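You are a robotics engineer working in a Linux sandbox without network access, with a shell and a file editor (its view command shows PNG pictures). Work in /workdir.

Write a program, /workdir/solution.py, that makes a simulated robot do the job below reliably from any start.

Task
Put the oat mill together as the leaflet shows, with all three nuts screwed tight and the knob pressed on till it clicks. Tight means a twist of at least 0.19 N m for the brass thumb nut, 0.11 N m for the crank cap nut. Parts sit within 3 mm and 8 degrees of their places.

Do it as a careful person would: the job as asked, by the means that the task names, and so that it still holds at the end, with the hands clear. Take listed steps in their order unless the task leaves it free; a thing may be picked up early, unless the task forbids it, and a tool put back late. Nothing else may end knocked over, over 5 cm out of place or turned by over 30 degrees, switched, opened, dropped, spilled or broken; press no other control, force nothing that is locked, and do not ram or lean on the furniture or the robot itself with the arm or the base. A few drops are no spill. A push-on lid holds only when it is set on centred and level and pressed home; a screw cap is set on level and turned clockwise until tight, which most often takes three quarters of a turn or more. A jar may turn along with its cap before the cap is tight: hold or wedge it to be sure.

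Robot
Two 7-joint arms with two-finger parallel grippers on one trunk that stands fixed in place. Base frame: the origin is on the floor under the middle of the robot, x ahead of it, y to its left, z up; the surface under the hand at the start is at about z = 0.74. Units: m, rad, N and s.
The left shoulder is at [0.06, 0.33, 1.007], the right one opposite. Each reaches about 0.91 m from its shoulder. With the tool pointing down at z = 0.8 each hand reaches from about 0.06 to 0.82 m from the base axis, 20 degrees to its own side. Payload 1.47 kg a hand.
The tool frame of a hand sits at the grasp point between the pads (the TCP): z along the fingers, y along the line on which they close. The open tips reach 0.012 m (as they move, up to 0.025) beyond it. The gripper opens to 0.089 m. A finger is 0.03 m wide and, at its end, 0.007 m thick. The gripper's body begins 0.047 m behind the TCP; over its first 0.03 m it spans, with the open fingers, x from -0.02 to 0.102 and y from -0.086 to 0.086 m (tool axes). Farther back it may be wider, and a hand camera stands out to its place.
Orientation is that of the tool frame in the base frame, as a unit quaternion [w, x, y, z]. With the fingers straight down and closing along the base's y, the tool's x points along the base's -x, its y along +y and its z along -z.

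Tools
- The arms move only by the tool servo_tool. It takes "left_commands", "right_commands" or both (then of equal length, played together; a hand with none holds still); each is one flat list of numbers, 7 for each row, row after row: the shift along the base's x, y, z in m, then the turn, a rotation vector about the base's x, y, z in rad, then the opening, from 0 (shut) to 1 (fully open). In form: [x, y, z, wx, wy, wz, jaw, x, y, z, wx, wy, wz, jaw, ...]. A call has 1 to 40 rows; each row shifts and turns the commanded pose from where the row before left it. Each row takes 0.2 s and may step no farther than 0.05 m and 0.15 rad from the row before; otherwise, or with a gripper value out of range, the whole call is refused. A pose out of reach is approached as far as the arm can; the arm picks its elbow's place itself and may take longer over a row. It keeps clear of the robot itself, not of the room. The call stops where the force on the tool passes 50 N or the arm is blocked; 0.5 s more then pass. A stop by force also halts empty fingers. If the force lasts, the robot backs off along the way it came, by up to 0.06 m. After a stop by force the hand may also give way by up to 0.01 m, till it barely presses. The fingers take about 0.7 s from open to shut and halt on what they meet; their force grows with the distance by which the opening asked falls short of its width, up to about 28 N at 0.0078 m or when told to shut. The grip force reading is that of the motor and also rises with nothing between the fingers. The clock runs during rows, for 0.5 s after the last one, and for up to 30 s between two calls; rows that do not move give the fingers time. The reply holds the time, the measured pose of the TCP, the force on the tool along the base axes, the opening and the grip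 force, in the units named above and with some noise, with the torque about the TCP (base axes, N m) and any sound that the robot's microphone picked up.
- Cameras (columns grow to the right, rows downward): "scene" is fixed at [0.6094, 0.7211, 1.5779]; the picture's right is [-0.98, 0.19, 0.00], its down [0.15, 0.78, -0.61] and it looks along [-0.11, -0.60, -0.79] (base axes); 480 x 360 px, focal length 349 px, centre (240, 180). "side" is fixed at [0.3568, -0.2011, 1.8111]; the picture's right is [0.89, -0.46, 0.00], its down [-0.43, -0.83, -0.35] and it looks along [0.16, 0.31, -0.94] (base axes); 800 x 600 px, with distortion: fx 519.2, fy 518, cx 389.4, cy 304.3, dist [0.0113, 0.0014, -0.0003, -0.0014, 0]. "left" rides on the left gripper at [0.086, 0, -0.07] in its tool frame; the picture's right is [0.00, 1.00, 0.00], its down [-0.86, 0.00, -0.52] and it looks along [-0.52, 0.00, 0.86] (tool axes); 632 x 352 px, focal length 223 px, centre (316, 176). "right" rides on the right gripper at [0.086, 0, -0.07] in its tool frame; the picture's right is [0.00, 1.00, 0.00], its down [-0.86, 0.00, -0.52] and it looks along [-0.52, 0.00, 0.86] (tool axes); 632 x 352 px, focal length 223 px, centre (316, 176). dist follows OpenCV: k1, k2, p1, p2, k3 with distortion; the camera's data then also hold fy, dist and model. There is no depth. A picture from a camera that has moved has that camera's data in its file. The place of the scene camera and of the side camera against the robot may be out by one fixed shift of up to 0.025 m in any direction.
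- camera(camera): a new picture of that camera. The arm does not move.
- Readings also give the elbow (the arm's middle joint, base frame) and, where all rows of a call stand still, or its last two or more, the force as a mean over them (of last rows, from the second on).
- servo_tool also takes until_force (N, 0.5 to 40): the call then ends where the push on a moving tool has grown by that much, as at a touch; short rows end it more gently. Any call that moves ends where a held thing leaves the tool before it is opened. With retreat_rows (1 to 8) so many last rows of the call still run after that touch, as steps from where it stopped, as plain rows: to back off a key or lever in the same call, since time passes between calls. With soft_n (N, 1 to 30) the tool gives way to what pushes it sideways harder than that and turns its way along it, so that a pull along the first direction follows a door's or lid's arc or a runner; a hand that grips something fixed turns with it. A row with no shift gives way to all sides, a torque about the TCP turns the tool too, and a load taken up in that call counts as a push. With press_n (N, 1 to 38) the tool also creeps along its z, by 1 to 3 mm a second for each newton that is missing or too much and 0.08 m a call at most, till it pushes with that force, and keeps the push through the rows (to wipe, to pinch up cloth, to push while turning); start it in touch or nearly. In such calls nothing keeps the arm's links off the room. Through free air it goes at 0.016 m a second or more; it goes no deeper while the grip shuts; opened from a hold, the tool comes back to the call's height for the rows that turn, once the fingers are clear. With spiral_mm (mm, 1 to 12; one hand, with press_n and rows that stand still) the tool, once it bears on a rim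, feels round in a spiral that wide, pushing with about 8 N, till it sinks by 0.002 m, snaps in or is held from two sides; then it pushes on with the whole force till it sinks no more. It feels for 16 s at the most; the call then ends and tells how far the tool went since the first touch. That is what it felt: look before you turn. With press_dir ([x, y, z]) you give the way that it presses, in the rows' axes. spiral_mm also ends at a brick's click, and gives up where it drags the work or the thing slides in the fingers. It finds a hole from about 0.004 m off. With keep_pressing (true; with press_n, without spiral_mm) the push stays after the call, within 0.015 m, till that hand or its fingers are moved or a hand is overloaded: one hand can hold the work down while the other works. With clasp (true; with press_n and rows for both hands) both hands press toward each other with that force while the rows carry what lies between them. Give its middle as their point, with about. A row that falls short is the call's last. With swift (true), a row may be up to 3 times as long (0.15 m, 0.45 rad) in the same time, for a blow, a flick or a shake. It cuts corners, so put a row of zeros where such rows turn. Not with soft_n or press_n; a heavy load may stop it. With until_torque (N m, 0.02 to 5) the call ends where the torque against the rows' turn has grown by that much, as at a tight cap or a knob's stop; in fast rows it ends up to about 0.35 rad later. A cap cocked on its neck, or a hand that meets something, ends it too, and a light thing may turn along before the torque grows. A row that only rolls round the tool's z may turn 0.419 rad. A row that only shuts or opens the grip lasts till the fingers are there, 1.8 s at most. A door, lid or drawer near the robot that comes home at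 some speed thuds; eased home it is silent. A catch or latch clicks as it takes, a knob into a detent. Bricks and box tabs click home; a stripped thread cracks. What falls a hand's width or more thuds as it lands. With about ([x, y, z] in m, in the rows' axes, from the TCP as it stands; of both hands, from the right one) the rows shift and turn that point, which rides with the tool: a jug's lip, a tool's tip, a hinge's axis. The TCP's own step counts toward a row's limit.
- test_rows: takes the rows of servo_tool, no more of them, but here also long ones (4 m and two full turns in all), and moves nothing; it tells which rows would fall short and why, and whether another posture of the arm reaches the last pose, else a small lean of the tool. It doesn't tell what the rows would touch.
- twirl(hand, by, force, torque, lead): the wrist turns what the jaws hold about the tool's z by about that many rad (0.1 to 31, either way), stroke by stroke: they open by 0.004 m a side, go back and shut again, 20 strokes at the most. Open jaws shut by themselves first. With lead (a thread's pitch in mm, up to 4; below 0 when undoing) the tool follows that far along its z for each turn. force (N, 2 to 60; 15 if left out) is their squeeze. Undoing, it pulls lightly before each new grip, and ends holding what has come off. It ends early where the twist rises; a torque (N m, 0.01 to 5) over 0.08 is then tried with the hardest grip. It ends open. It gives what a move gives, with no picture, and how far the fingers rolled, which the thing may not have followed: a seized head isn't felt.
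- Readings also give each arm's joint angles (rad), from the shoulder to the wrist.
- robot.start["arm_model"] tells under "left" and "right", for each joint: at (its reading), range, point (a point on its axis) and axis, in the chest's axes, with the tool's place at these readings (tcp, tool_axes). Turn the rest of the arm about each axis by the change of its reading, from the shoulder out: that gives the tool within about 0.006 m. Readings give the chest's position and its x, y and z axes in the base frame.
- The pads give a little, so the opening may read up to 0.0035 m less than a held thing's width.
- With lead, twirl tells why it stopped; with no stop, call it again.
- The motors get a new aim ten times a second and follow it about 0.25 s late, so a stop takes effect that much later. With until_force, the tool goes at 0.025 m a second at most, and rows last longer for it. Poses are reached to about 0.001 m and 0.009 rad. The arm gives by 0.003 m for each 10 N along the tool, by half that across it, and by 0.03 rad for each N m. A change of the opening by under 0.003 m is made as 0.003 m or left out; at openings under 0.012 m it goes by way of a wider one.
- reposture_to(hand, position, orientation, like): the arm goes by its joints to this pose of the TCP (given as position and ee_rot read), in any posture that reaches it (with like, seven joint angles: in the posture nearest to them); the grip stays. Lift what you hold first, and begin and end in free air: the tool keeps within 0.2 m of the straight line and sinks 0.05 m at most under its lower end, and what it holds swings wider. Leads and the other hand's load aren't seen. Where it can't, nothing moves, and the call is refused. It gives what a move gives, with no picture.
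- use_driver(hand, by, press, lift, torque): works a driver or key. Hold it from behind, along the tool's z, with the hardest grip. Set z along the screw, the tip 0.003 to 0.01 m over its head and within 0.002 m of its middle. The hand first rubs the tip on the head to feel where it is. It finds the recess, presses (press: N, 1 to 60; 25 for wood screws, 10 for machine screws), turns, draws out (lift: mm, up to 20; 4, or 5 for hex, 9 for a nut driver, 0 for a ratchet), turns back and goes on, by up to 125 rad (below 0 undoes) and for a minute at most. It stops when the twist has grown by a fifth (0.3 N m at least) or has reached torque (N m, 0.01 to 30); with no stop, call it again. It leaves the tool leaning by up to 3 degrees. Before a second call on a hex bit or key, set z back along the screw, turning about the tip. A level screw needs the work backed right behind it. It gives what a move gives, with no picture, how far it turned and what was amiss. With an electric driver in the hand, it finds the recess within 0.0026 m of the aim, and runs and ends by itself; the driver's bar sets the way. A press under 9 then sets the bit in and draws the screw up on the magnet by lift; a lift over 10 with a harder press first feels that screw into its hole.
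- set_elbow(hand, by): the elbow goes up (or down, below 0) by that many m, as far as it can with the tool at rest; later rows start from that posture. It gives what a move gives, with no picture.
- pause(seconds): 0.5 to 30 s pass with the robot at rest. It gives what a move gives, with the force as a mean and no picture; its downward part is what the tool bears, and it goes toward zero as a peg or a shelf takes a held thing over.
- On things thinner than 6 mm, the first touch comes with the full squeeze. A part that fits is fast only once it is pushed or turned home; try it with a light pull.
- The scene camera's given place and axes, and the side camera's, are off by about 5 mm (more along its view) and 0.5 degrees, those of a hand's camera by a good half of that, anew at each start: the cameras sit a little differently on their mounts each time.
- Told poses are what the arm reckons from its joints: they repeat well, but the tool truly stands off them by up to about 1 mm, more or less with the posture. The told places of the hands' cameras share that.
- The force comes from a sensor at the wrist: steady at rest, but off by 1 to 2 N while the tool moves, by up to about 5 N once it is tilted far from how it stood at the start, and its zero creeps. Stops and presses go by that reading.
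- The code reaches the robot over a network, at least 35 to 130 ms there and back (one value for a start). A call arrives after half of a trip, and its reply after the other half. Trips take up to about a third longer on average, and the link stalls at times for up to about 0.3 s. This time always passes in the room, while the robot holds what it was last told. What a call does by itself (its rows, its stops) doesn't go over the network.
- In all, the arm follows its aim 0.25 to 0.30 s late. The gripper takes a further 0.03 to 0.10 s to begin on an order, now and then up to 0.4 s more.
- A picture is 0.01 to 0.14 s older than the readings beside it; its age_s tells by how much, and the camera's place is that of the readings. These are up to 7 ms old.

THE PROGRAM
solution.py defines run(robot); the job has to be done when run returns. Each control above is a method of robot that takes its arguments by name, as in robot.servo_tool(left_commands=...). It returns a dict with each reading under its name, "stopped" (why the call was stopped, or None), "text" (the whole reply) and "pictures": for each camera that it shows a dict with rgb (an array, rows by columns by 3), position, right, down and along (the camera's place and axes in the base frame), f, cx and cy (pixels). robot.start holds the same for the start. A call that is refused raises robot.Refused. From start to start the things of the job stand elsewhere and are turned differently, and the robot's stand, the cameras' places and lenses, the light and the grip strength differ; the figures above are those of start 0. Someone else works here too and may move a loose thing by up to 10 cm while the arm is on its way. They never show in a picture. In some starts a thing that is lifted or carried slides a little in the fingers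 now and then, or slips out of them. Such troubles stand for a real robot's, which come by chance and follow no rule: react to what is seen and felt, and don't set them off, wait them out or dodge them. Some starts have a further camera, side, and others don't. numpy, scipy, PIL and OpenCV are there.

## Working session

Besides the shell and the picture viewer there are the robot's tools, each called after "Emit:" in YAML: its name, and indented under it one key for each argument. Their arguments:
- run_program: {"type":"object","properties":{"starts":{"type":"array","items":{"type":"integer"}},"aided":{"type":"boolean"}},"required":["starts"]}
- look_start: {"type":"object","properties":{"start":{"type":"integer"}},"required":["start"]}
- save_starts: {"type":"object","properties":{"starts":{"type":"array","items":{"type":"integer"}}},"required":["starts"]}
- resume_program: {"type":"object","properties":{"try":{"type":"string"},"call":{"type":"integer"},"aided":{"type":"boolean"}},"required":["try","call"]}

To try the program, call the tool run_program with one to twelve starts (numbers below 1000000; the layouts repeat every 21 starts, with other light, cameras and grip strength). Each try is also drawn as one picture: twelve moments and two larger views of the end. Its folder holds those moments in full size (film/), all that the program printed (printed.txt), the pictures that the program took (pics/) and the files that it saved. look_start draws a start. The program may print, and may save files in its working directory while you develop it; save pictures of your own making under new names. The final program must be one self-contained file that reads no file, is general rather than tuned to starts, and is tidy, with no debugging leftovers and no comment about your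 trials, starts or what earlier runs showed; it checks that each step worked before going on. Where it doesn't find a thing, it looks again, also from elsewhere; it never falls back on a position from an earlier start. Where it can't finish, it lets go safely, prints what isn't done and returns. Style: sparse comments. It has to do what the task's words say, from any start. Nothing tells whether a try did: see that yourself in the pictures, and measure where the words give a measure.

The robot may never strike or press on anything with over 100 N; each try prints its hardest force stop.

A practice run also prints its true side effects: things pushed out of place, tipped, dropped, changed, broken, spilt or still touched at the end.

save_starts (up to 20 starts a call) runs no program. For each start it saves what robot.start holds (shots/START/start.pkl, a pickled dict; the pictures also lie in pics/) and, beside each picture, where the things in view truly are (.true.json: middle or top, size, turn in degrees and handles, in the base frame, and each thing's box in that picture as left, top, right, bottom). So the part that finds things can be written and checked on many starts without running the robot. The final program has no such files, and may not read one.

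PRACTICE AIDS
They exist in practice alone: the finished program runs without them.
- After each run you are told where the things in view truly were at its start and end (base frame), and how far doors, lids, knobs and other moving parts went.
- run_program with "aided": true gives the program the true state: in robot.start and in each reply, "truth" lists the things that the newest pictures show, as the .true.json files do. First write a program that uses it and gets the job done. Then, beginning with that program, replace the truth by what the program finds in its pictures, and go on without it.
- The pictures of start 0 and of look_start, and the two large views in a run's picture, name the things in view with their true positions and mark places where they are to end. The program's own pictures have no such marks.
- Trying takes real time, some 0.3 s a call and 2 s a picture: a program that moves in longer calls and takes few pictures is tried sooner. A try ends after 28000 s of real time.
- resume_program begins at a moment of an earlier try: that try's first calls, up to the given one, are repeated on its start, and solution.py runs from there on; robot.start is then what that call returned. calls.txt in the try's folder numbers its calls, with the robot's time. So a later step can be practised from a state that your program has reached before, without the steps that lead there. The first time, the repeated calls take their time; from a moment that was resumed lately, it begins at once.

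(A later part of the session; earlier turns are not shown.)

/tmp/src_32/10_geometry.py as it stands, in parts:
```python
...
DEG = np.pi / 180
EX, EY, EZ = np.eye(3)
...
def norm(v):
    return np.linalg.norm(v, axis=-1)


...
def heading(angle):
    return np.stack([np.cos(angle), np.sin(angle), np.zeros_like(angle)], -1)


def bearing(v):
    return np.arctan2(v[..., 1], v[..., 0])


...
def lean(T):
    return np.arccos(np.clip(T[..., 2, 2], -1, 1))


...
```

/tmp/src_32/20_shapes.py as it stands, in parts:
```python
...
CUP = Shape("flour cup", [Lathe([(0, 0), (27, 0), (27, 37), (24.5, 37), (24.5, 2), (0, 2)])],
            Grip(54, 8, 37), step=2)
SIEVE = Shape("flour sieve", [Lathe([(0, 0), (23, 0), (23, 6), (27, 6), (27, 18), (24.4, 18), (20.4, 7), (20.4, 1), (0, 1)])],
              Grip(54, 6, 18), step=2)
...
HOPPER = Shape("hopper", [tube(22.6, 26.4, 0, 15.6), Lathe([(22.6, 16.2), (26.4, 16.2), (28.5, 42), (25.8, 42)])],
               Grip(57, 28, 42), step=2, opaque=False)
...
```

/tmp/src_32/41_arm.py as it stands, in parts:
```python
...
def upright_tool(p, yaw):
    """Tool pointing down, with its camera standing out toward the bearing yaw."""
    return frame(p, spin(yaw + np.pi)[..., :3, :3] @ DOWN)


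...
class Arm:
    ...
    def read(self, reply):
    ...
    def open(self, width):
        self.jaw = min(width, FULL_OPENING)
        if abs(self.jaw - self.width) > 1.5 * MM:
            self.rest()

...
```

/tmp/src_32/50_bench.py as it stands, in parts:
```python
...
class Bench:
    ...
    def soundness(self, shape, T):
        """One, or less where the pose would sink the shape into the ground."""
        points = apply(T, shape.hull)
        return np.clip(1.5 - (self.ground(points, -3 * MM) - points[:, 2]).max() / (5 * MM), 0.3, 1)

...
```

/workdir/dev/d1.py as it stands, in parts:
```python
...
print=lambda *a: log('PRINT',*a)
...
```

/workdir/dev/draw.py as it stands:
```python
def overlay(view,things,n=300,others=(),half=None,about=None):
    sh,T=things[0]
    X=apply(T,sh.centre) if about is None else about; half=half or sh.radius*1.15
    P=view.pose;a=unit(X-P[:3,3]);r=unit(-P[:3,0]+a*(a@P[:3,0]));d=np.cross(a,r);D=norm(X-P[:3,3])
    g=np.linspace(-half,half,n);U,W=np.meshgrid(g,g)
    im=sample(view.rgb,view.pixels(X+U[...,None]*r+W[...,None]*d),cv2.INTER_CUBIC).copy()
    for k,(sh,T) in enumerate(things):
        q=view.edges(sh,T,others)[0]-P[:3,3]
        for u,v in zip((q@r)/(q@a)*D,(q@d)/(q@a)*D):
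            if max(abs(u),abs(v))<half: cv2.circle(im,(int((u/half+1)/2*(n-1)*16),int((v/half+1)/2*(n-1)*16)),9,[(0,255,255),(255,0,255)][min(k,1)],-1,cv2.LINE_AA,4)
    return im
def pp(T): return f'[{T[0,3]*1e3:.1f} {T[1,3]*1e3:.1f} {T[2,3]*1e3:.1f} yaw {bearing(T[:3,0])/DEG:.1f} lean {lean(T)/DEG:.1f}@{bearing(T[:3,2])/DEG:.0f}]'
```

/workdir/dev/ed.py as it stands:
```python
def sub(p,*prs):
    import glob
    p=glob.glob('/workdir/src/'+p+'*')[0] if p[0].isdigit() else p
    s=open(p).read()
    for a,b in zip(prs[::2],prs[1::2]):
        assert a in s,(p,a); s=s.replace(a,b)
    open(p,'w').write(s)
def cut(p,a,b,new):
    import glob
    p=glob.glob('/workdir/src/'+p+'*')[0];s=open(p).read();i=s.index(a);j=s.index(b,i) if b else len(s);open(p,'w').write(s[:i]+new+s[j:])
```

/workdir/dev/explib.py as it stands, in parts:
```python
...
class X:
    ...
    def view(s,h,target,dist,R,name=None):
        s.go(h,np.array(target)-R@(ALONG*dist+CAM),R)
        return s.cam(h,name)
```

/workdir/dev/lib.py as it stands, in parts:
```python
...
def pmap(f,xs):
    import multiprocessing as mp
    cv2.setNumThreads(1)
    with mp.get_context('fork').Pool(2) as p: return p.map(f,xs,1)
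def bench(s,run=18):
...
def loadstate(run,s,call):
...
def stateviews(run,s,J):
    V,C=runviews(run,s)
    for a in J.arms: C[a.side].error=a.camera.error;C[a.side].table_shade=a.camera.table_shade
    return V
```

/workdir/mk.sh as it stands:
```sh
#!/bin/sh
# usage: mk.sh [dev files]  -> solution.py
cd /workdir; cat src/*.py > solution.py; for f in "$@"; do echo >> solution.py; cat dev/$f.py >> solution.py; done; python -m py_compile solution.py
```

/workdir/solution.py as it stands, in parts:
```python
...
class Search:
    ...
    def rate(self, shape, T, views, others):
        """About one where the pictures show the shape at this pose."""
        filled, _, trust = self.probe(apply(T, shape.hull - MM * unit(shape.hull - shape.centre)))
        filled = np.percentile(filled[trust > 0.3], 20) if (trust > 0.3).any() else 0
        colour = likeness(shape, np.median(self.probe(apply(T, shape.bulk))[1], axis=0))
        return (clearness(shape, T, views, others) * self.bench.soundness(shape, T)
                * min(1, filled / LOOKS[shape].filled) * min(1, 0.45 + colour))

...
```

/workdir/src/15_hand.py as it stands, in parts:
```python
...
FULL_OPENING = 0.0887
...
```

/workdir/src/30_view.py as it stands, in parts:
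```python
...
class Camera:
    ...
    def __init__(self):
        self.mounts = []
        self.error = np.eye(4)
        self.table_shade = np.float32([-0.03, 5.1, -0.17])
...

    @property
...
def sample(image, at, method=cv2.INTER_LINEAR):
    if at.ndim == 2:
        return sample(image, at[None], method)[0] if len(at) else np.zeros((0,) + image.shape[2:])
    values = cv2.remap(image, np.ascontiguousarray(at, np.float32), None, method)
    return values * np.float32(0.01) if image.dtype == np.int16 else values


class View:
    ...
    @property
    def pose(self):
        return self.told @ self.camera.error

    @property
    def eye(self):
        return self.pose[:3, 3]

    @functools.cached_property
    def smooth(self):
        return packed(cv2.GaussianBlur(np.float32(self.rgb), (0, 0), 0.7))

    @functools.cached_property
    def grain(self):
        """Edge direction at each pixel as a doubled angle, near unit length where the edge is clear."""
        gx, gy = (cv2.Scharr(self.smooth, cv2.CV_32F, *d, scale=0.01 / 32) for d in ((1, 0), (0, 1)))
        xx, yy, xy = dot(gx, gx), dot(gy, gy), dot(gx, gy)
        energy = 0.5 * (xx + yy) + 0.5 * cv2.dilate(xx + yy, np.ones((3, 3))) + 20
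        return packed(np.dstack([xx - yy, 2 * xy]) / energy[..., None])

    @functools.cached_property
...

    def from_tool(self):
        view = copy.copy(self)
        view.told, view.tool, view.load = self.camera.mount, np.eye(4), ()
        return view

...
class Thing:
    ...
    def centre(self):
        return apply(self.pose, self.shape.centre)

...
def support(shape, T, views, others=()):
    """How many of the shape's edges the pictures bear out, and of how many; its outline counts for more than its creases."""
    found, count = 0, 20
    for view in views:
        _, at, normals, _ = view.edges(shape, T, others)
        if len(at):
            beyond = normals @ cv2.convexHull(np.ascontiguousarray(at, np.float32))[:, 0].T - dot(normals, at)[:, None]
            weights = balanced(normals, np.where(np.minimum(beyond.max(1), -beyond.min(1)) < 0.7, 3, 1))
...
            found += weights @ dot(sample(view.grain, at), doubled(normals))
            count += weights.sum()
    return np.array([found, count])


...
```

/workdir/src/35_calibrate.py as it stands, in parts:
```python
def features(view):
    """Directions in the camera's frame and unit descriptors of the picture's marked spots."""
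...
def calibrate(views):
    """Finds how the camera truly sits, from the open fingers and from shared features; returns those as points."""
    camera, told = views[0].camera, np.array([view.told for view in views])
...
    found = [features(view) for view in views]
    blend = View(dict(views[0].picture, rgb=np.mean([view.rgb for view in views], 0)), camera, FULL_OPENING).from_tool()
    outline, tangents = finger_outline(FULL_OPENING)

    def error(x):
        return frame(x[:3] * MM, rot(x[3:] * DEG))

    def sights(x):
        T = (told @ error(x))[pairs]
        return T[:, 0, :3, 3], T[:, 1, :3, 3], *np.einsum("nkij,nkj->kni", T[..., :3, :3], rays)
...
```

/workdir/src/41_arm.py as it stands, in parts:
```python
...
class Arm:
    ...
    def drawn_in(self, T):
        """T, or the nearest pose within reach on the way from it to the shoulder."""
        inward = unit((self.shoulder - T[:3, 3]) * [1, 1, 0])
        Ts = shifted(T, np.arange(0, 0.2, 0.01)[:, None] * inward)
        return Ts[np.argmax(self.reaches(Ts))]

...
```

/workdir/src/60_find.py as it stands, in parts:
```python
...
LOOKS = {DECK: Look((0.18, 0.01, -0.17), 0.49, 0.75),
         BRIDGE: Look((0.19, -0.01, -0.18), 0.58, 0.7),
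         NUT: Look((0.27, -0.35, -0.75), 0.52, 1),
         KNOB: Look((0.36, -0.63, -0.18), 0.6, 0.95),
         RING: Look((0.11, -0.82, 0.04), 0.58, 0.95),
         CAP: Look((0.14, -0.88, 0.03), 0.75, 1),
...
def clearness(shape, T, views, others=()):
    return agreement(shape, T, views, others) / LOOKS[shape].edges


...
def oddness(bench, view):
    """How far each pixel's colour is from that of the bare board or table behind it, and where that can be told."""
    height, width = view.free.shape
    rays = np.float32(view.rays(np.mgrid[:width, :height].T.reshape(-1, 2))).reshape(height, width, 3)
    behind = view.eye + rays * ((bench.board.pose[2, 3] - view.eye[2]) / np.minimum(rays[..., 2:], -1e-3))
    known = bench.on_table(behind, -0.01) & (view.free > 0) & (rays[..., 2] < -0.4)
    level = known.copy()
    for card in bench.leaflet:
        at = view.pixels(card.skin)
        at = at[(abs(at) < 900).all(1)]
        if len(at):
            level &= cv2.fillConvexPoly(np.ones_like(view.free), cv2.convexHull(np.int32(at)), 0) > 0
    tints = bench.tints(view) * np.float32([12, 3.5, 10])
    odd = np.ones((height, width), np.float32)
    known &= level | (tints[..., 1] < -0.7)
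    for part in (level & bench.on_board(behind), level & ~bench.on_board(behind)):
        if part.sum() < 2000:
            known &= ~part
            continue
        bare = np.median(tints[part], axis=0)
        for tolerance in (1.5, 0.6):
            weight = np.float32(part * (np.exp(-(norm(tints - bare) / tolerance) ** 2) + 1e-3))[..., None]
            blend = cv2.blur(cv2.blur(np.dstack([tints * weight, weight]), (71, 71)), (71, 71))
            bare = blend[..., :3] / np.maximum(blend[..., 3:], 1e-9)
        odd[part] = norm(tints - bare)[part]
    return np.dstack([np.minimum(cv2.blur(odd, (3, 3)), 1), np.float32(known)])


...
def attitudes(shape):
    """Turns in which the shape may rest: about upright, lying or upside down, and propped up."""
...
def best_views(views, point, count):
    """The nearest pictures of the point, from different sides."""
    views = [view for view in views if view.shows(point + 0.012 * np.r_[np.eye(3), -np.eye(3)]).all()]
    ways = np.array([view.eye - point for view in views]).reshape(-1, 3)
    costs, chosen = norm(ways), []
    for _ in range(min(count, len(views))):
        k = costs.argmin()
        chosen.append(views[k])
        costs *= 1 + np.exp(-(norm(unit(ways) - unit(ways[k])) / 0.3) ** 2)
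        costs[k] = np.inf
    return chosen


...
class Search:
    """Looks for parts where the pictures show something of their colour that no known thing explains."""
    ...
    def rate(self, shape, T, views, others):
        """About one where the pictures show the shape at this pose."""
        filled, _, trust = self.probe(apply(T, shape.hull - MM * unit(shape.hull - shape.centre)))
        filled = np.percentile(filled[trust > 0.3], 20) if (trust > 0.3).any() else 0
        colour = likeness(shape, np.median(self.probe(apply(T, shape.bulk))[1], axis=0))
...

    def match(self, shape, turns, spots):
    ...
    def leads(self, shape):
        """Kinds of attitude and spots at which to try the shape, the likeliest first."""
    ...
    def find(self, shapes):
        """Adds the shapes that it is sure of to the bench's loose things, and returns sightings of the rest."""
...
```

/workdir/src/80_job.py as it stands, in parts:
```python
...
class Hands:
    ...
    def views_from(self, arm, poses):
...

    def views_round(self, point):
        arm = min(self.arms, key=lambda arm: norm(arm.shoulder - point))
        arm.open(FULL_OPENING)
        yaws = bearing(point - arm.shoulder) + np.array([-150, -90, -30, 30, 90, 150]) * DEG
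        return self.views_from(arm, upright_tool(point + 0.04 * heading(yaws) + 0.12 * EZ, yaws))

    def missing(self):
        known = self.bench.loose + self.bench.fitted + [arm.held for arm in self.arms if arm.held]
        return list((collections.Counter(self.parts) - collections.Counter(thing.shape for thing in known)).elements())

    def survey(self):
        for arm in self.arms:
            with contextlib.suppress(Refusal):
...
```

```bash
cd /workdir/dev && sed -n 1,18p ../src/30_view.py | grep -n "table_shade" ; python - <<'E'
from ed import *
import re
s=open('/workdir/src/30_view.py').read()
m=re.search(r'        self\.table_shade = .*\n',s).group(0)
sub('30',m,m+'        self.dazzled = False\n','''    def from_tool(self):''','''    @functools.cached_property
    def glare(self):
        return cv2.erode(np.uint8(self.rgb.min(2) > 240), np.ones((3, 3)))

    def from_tool(self):''','''            found += weights @''','''            if view.camera.dazzled:
                weights *= 1 - 0.75 * sample(view.glare, at)
            found += weights @''')
sub('35','''    found = [features(view) for view in views]
''','''    camera.dazzled = np.mean([view.glare for view in views]) > 0.17
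    found = [features(view) for view in views]
''')
sub('60','''        return (clearness(shape, T, views, others) * self.bench.soundness(shape, T)
                * min(1, filled / LOOKS[shape].filled) * min(1, 0.45 + colour))''','''        looks = min(1, filled / LOOKS[shape].filled) * min(1, 0.45 + colour)
        return clearness(shape, T, views, others) * self.bench.soundness(shape, T) * looks ** (0.1 if views[0].camera.dazzled else 1)''')
E
cat > e2.py <<'E'
from lib import *
J=loadstate(32,74,337);b=J.bench
V=stateviews(32,74,J)
for v in V:
    if v.side=='left': v.camera.dazzled=True
print(np.mean([v.glare for v in V[:13]]))
b.loose=[]
t=time.time();S=Search(b,V[:26]);sg=S.find(J.parts);print(time.time()-t)
for t in b.loose: print(t.shape.name,np.round(t.centre,3),round(lean(t.pose)/DEG))
print([(x.thing.shape.name,round(x.rating,2),np.round(x.thing.centre,3)) for x in sg if x.rating>.5])
for p in [(.688,.256,.749),(.444,.346,.749),(.711,.358,.745)]:
    vs=best_views([v for v in V[26:] if v.side=='left'],np.array(p)+.015*EZ,6);n=len(b.loose)
    sg=Search(b,vs,np.array(p)).find(J.missing())
    print('focus',p,[(t.shape.name,np.round(t.centre,3),round(lean(t.pose)/DEG)) for t in b.loose[n:]],[(x.thing.shape.name,round(x.rating,2),np.round(x.thing.centre,3)) for x in sg if x.rating>.4])
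E
python e2.py
```

```text
11:        self.table_shade = np.float32([-0.03, 5.1, -0.17])
0.44021850380632027
237.5353536605835
bridge [0.404 0.04  0.755] 4
thumb nut [ 0.382 -0.203  0.757] 0
cap nut [ 0.543 -0.266  0.758] 0
crank [ 0.528 -0.373  0.752] 15
burr deck [0.476 0.04  0.759] 0
thumb nut [ 0.645 -0.265  0.757] 0
ring burr [0.61  0.212 0.76 ] 0
spacer post [0.632 0.3   0.777] 0
flour cup [0.682 0.254 0.771] 9
hopper [0.445 0.346 0.77 ] 0
[('axle', np.float64(0.63), array([0.537, 0.076, 0.752])), ('axle', np.float64(0.6), array([ 0.633, -0.125,  0.806])), ('spacer post', np.float64(0.84), array([0.575, 0.433, 0.747])), ('spacer post', np.float64(0.84), array([0.575, 0.433, 0.747])), ('spacer post', np.float64(0.83), array([0.616, 0.432, 0.768])), ('spacer post', np.float64(0.82), array([0.575, 0.433, 0.748])), ('spacer post', np.float64(0.76), array([0.587, 0.373, 0.777])), ('knob', np.float64(0.92), array([ 0.616, -0.349,  0.753])), ('knob', np.float64(0.92), array([ 0.616, -0.349,  0.754])), ('knob', np.float64(0.92), array([ 0.616, -0.349,  0.753])), ('knob', np.float64(0.92), array([ 0.616, -0.349,  0.754])), ('knob', np.float64(0.92), array([ 0.616, -0.349,  0.754])), ('cone burr', np.float64(0.56), array([ 0.415, -0.266,  0.763])), ('cone burr', np.float64(0.56), array([ 0.415, -0.266,  0.763]))]
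focus (0.688, 0.256, 0.749) [('spacer post', array([0.586, 0.372, 0.777]), 0), ('spacer post', array([0.616, 0.433, 0.768]), 0)] [('flour sieve', np.float64(0.47), array([0.58 , 0.426, 0.755])), ('flour sieve', np.float64(0.47), array([0.58 , 0.426, 0.755])), ('flour sieve', np.float64(0.42), array([0.579, 0.424, 0.763])), ('axle', np.float64(0.63), array([0.593, 0.139, 0.752])), ('spacer post', np.float64(0.68), array([0.575, 0.433, 0.747])), ('spacer post', np.float64(0.68), array([0.575, 0.433, 0.747])), ('spacer post', np.float64(0.51), array([0.595, 0.422, 0.765])), ('knob', np.float64(0.45), array([0.528, 0.091, 0.768]))]
focus (0.444, 0.346, 0.749) [] [('flour sieve', np.float64(0.48), array([0.577, 0.428, 0.755])), ('flour sieve', np.float64(0.44), array([0.605, 0.392, 0.779])), ('flour sieve', np.float64(0.43), array([0.576, 0.428, 0.753])), ('axle', np.float64(0.5), array([0.686, 0.35 , 0.754])), ('axle', np.float64(0.49), array([0.692, 0.374, 0.747])), ('axle', np.float64(0.47), array([0.413, 0.345, 0.752])), ('axle', np.float64(0.47), array([0.382, 0.114, 0.754])), ('axle', np.float64(0.43), array([0.681, 0.361, 0.808])), ('axle', np.float64(0.41), array([0.516, 0.405, 0.75 ])), ('spacer post', np.float64(1.03), array([0.575, 0.433, 0.748])), ('spacer post', np.float64(1.03), array([0.575, 0.433, 0.748])), ('spacer post', np.float64(0.49), array([0.576, 0.433, 0.758])), ('knob', np.float64(0.56), array([0.426, 0.605, 0.759])), ('knob', np.float64(0.53), array([0.538, 0.125, 0.77 ])), ('knob', np.float64(0.5), array([0.426, 0.608, 0.759])), ('knob', np.float64(0.49), array([0.539, 0.128, 0.769])), ('knob', np.float64(0.47), array([0.439, 0.607, 0.758])), ('cone burr', np.float64(0.61), array([0.733, 0.356, 0.758])), ('cone burr', np.float64(0.49), array([0.732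, 0.357, 0.758]))]
focus (0.711, 0.358, 0.745) [] [('flour sieve', np.float64(0.41), array([0.706, 0.357, 0.753])), ('axle', np.float64(0.45), array([0.462, 0.618, 0.792])), ('axle', np.float64(0.43), array([0.438, 0.639, 0.808])), ('axle', np.float64(0.42), array([0.419, 0.613, 0.744])), ('spacer post', np.float64(0.97), array([0.573, 0.434, 0.746])), ('spacer post', np.float64(0.96), array([0.574, 0.434, 0.746])), ('spacer post', np.float64(0.6), array([0.589, 0.425, 0.758]))]
```

```bash
cd /workdir/dev && cat > e2.py <<'E'
from lib import *
J=loadstate(32,74,337);b=J.bench
V=stateviews(32,74,J)
for v in V:
    if v.side=='left': v.camera.dazzled=True
def one(a):
    p,kind=a;p=np.array(p)
    vs=V[:26] if kind else best_views([v for v in V[26:] if v.side=='left'],p+.015*EZ,6)
    S=Search(b,vs,p);o=f'{p} {kind} '
    for sh in (CUP,SIEVE,HOPPER):
        k,spots=S.leads(sh)[0];r=S.match(sh,attitudes(sh)[k],spots)
        o+=f'| {sh.name} {r.rating:.2f} {r.thing.centre.round(3)} {lean(r.thing.pose)/DEG:.0f} '
    if kind:
        S.focus=None;o+=str([[n for n,(k,sp) in enumerate(S.leads(sh)) if k==0 and norm((sp-p)[:,:2]).min()<.004] for sh in (CUP,SIEVE,HOPPER)])
    return o
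print(*pmap(one,[(p,k) for p in [(.688,.256,.749),(.444,.346,.749),(.711,.358,.745)] for k in (0,1)]),sep='\n')
E
python e2.py
```

```text
[0.688 0.256 0.749] 0 | flour cup 1.15 [0.688 0.255 0.768] 1 | flour sieve 0.91 [0.688 0.255 0.768] 29 | hopper 0.92 [0.686 0.252 0.78 ] 21 
[0.688 0.256 0.749] 1 | flour cup 0.86 [0.68  0.254 0.771] 10 | flour sieve 0.65 [0.69  0.257 0.763] 15 | hopper 1.06 [0.689 0.255 0.774] 169 [[4, 8, 19], [], []]
[0.444 0.346 0.749] 0 | flour cup 0.55 [0.441 0.35  0.773] 16 | flour sieve 0.76 [0.441 0.35  0.764] 16 | hopper 1.09 [0.443 0.345 0.768] 1 
[0.444 0.346 0.749] 1 | flour cup 0.55 [0.446 0.355 0.776] 19 | flour sieve 0.98 [0.443 0.345 0.757] 175 | hopper 1.16 [0.445 0.346 0.769] 1 [[0], [0], [0, 25]]
[0.711 0.358 0.745] 0 | flour cup 0.48 [0.712 0.357 0.769] 164 | flour sieve 0.35 [0.72  0.354 0.765] 32 | hopper 0.70 [0.711 0.356 0.767] 22 
[0.711 0.358 0.745] 1 | flour cup 0.37 [0.712 0.355 0.77 ] 13 | flour sieve 0.34 [0.718 0.361 0.764] 33 | hopper 0.42 [0.717 0.361 0.773] 32 [[], [], [4]]
```

```bash
cd /workdir/dev && python - <<'E'
from ed import *
sub('60','''        looks = min(1, filled / LOOKS[shape].filled) * min(1, 0.45 + colour)
        return clearness(shape, T, views, others) * self.bench.soundness(shape, T) * looks ** (0.1 if views[0].camera.dazzled else 1)''','''        return (clearness(shape, T, views, others) * self.bench.soundness(shape, T)
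                * min(1, filled / LOOKS[shape].filled) * min(1, 0.45 + colour))''',
'''    return np.dstack([np.minimum(cv2.blur(odd, (3, 3)), 1), np.float32(known)])''','''    return np.dstack([np.minimum(cv2.blur(odd, (3, 3)), 1), known * (0.1 * (1 - view.glare) if view.camera.dazzled else 1)])''',
'''    costs, chosen = norm(ways), []''','''    costs, chosen = norm(ways) * [1 + view.camera.dazzled for view in views], []''')
E
sed -i "s/p+.015\*EZ,6)$/p+.015*EZ,6)+best_views([v for v in V if v.side=='right'],p+.015*EZ,3)/" e2.py; python e2.py
```

```text
[0.688 0.256 0.749] 0 | flour cup 1.18 [0.688 0.255 0.768] 1 | flour sieve 0.48 [0.689 0.255 0.768] 26 | hopper 0.76 [0.69  0.258 0.776] 25 
[0.688 0.256 0.749] 1 | flour cup 0.89 [0.68  0.254 0.771] 10 | flour sieve 0.65 [0.69  0.258 0.768] 16 | hopper 0.95 [0.692 0.257 0.78 ] 20 [[0], [], []]
[0.444 0.346 0.749] 0 | flour cup 0.25 [0.435 0.344 0.773] 12 | flour sieve 1.06 [0.444 0.346 0.758] 179 | hopper 1.00 [0.443 0.343 0.772] 1 
[0.444 0.346 0.749] 1 | flour cup 0.22 [0.441 0.34  0.77 ] 3 | flour sieve 1.17 [0.445 0.346 0.759] 173 | hopper 0.84 [0.444 0.346 0.769] 2 [[22], [0], [5, 17]]
[0.711 0.358 0.745] 0 | flour cup 0.23 [0.711 0.354 0.768] 13 | flour sieve 0.17 [0.719 0.353 0.765] 30 | hopper 0.78 [0.71  0.356 0.766] 19 
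[0.711 0.358 0.745] 1 | flour cup 0.30 [0.712 0.357 0.769] 12 | flour sieve 0.24 [0.717 0.363 0.762] 26 | hopper 0.44 [0.713 0.357 0.769] 12 [[], [], [0, 2]]
```

```bash
cd /workdir/dev && python - <<'E'
from ed import *
cut('80','''    def views_round(self, point):''','''    def missing(self):''','''    def views_round(self, point):
        """Pictures of the point from all sides; an overexposed camera gets help from the other hand's."""
        views = []
        for arm in sorted(self.arms, key=lambda arm: norm(arm.shoulder - point)):
            arm.open(FULL_OPENING)
            yaws = bearing(point - arm.shoulder) + np.array([-150, -90, -30, 30, 90, 150]) * DEG
            views += self.views_from(arm, upright_tool(point + 0.04 * heading(yaws) + 0.12 * EZ, yaws))
            if views and not arm.camera.dazzled:
                break
        return views

''')
sub('41','np.arange(0, 0.2, 0.01)[:, None] * inward','np.arange(0, 0.3, 0.01)[:, None] * inward')
E
cd /workdir; for s in 65 70 71; do grep -h "PROBING" runs/032_start$s/log.txt </dev/null | wc -l; done; dev/lg 32 71 530 575 170 | grep "PROBING\|load\|locate" | cut -c1-110 | head -24;  dev/lg 32 70 284 320 170 | grep "PROBING\|load\|locate" | cut -c1-110 | head -24
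```

```text
24
38
36
 load [0.0 -0.2 27.9 yaw -180.0 lean 179.8@-1] v156 ag 0.64/0.78
 fit66 locate thread at 0 v[153, 154, 155, 156] [632.8 40.3 749.5 yaw -90.1 lean 0.0@137] moved [-0.2 0.3 0.1]
 load [0.1 -0.2 28.0 yaw -180.0 lean 179.8@-1] v157 ag 0.60/0.78
 PROBING z156.8 [-0. 0. 0.1] push [] next [ 0.6 -0.6 -0. ]
 load [0.1 -0.2 28.0 yaw -180.0 lean 179.8@-1] v158 ag 0.57/0.78
 PROBING z156.6 [-0. -1.1 0.2] push [] next [-0.8 -0.6 -0. ]
 load [0.0 -0.2 28.0 yaw -180.0 lean 179.8@-1] v159 ag 0.58/0.78
 PROBING z156.6 [-0.7 -1.2 0.2] push [] next [-0.3 -0.6 -0.5]
 load [0.0 -0.2 28.0 yaw 180.0 lean 179.8@-1] v160 ag 0.55/0.78
 PROBING z156.5 [-0.6 -0.9 -0.3] push [] next [-0.8 0. -0.2]
 load [0.1 -0.1 28.0 yaw 180.0 lean 179.8@-1] v161 ag 0.56/0.78
 PROBING z156.6 [-0.4 0.3 -0.3] push [] next [-1.4 -0.3 -0. ]
 load [0.0 -0.1 28.0 yaw 180.0 lean 179.8@-2] v162 ag 0.58/0.78
 PROBING z156.5 [-0.8 -0.3 -0.4] push [] next [-0.8 -0.3 0.5]
 load [0.1 -0.1 28.0 yaw 180.0 lean 179.9@-5] v163 ag 0.54/0.78
 PROBING z156.2 [-1.2 -0.5 0.5] push [] next [-1.9 -0.3 -0. ]
 load [0.1 -0.1 28.0 yaw 180.0 lean 179.9@-173] v164 ag 0.57/0.78
 PROBING z156.4 [-1.5 -0.1 0.3] push [] next [-0.8 0.6 0.5]
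 load [0.0 -0.1 28.0 yaw 180.0 lean 180.0@-168] v165 ag 0.57/0.78
 PROBING z156.7 [-0.4 0.1 0.6] push [] next [ 0.3 0.8 -0. ]
 load [-14.8 0.1 24.1 yaw 179.9 lean 179.9@4] v92 ag 0.64/0.75
 PROBING z156.6 [ 0.3 -0.1 0.1] push [] next [-0.6 0. -0. ]
 load [-14.8 0.1 24.1 yaw 180.0 lean 179.9@-1] v93 ag 0.63/0.75
 PROBING z156.4 [-0.2 0.6 0.1] push [] next [-0.3 0. -0.5]
 load [-14.8 0.1 24.1 yaw 180.0 lean 179.9@-5] v94 ag 0.64/0.75
 PROBING z156.6 [ 0.1 -0. -0.4] push [] next [ 0.6 0.8 -0. ]
 load [-14.8 0.1 23.9 yaw -180.0 lean 179.5@-1] v95 ag 0.58/0.75
 PROBING z156.0 [0.5 0.1 0.1] push [] next [1.1 0.8 0.2]
 load [-14.8 0.1 23.7 yaw -179.9 lean 179.1@-0] v96 ag 0.59/0.75
 PROBING z156.2 [ 0.6 -0.1 -0.1] push [] next [ 1.4 0.5 -0.2]
 load [-14.8 0.1 23.7 yaw -179.9 lean 178.9@-1] v97 ag 0.62/0.75
 PROBING z156.5 [ 0.9 1.3 -0.3] push [] next [-0.6 -0.5 0.2]
 load [-14.8 0.1 23.6 yaw -179.9 lean 178.8@-1] v98 ag 0.63/0.75
 PROBING z156.5 [ 0.2 -0.3 0.1] push [] next [-1.1 0.3 -0. ]
 load [-14.7 0.1 23.9 yaw -179.8 lean 179.5@-2] v99 ag 0.62/0.75
 PROBING z155.8 [0.1 0.5 0.2] push [] next [0.3 0.8 0.8]
 load [-14.8 0.1 23.9 yaw -179.8 lean 179.6@-3] v100 ag 0.63/0.75
 PROBING z156.7 [0.1 0.5 0.4] push [] next [0.8 0.5 0.8]
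 load [-14.8 0.0 23.9 yaw -179.7 lean 179.6@-4] v101 ag 0.64/0.75
 PROBING z156.5 [0.1 0.5 0.5] push [] next [ 0. 0.8 -0.5]
```

```bash
cd /workdir && ./mk.sh draw hook d1 && python -c "import ast;ast.parse(open('solution.py').read())" && (python -m pyflakes solution.py 2>&1 | head); cp -r src /tmp/src_33 && df -h /workdir | tail -1
```

```text
python3.13: No module named pyflakes
/dev/vda        252G  7.6G   74G  10% /
```

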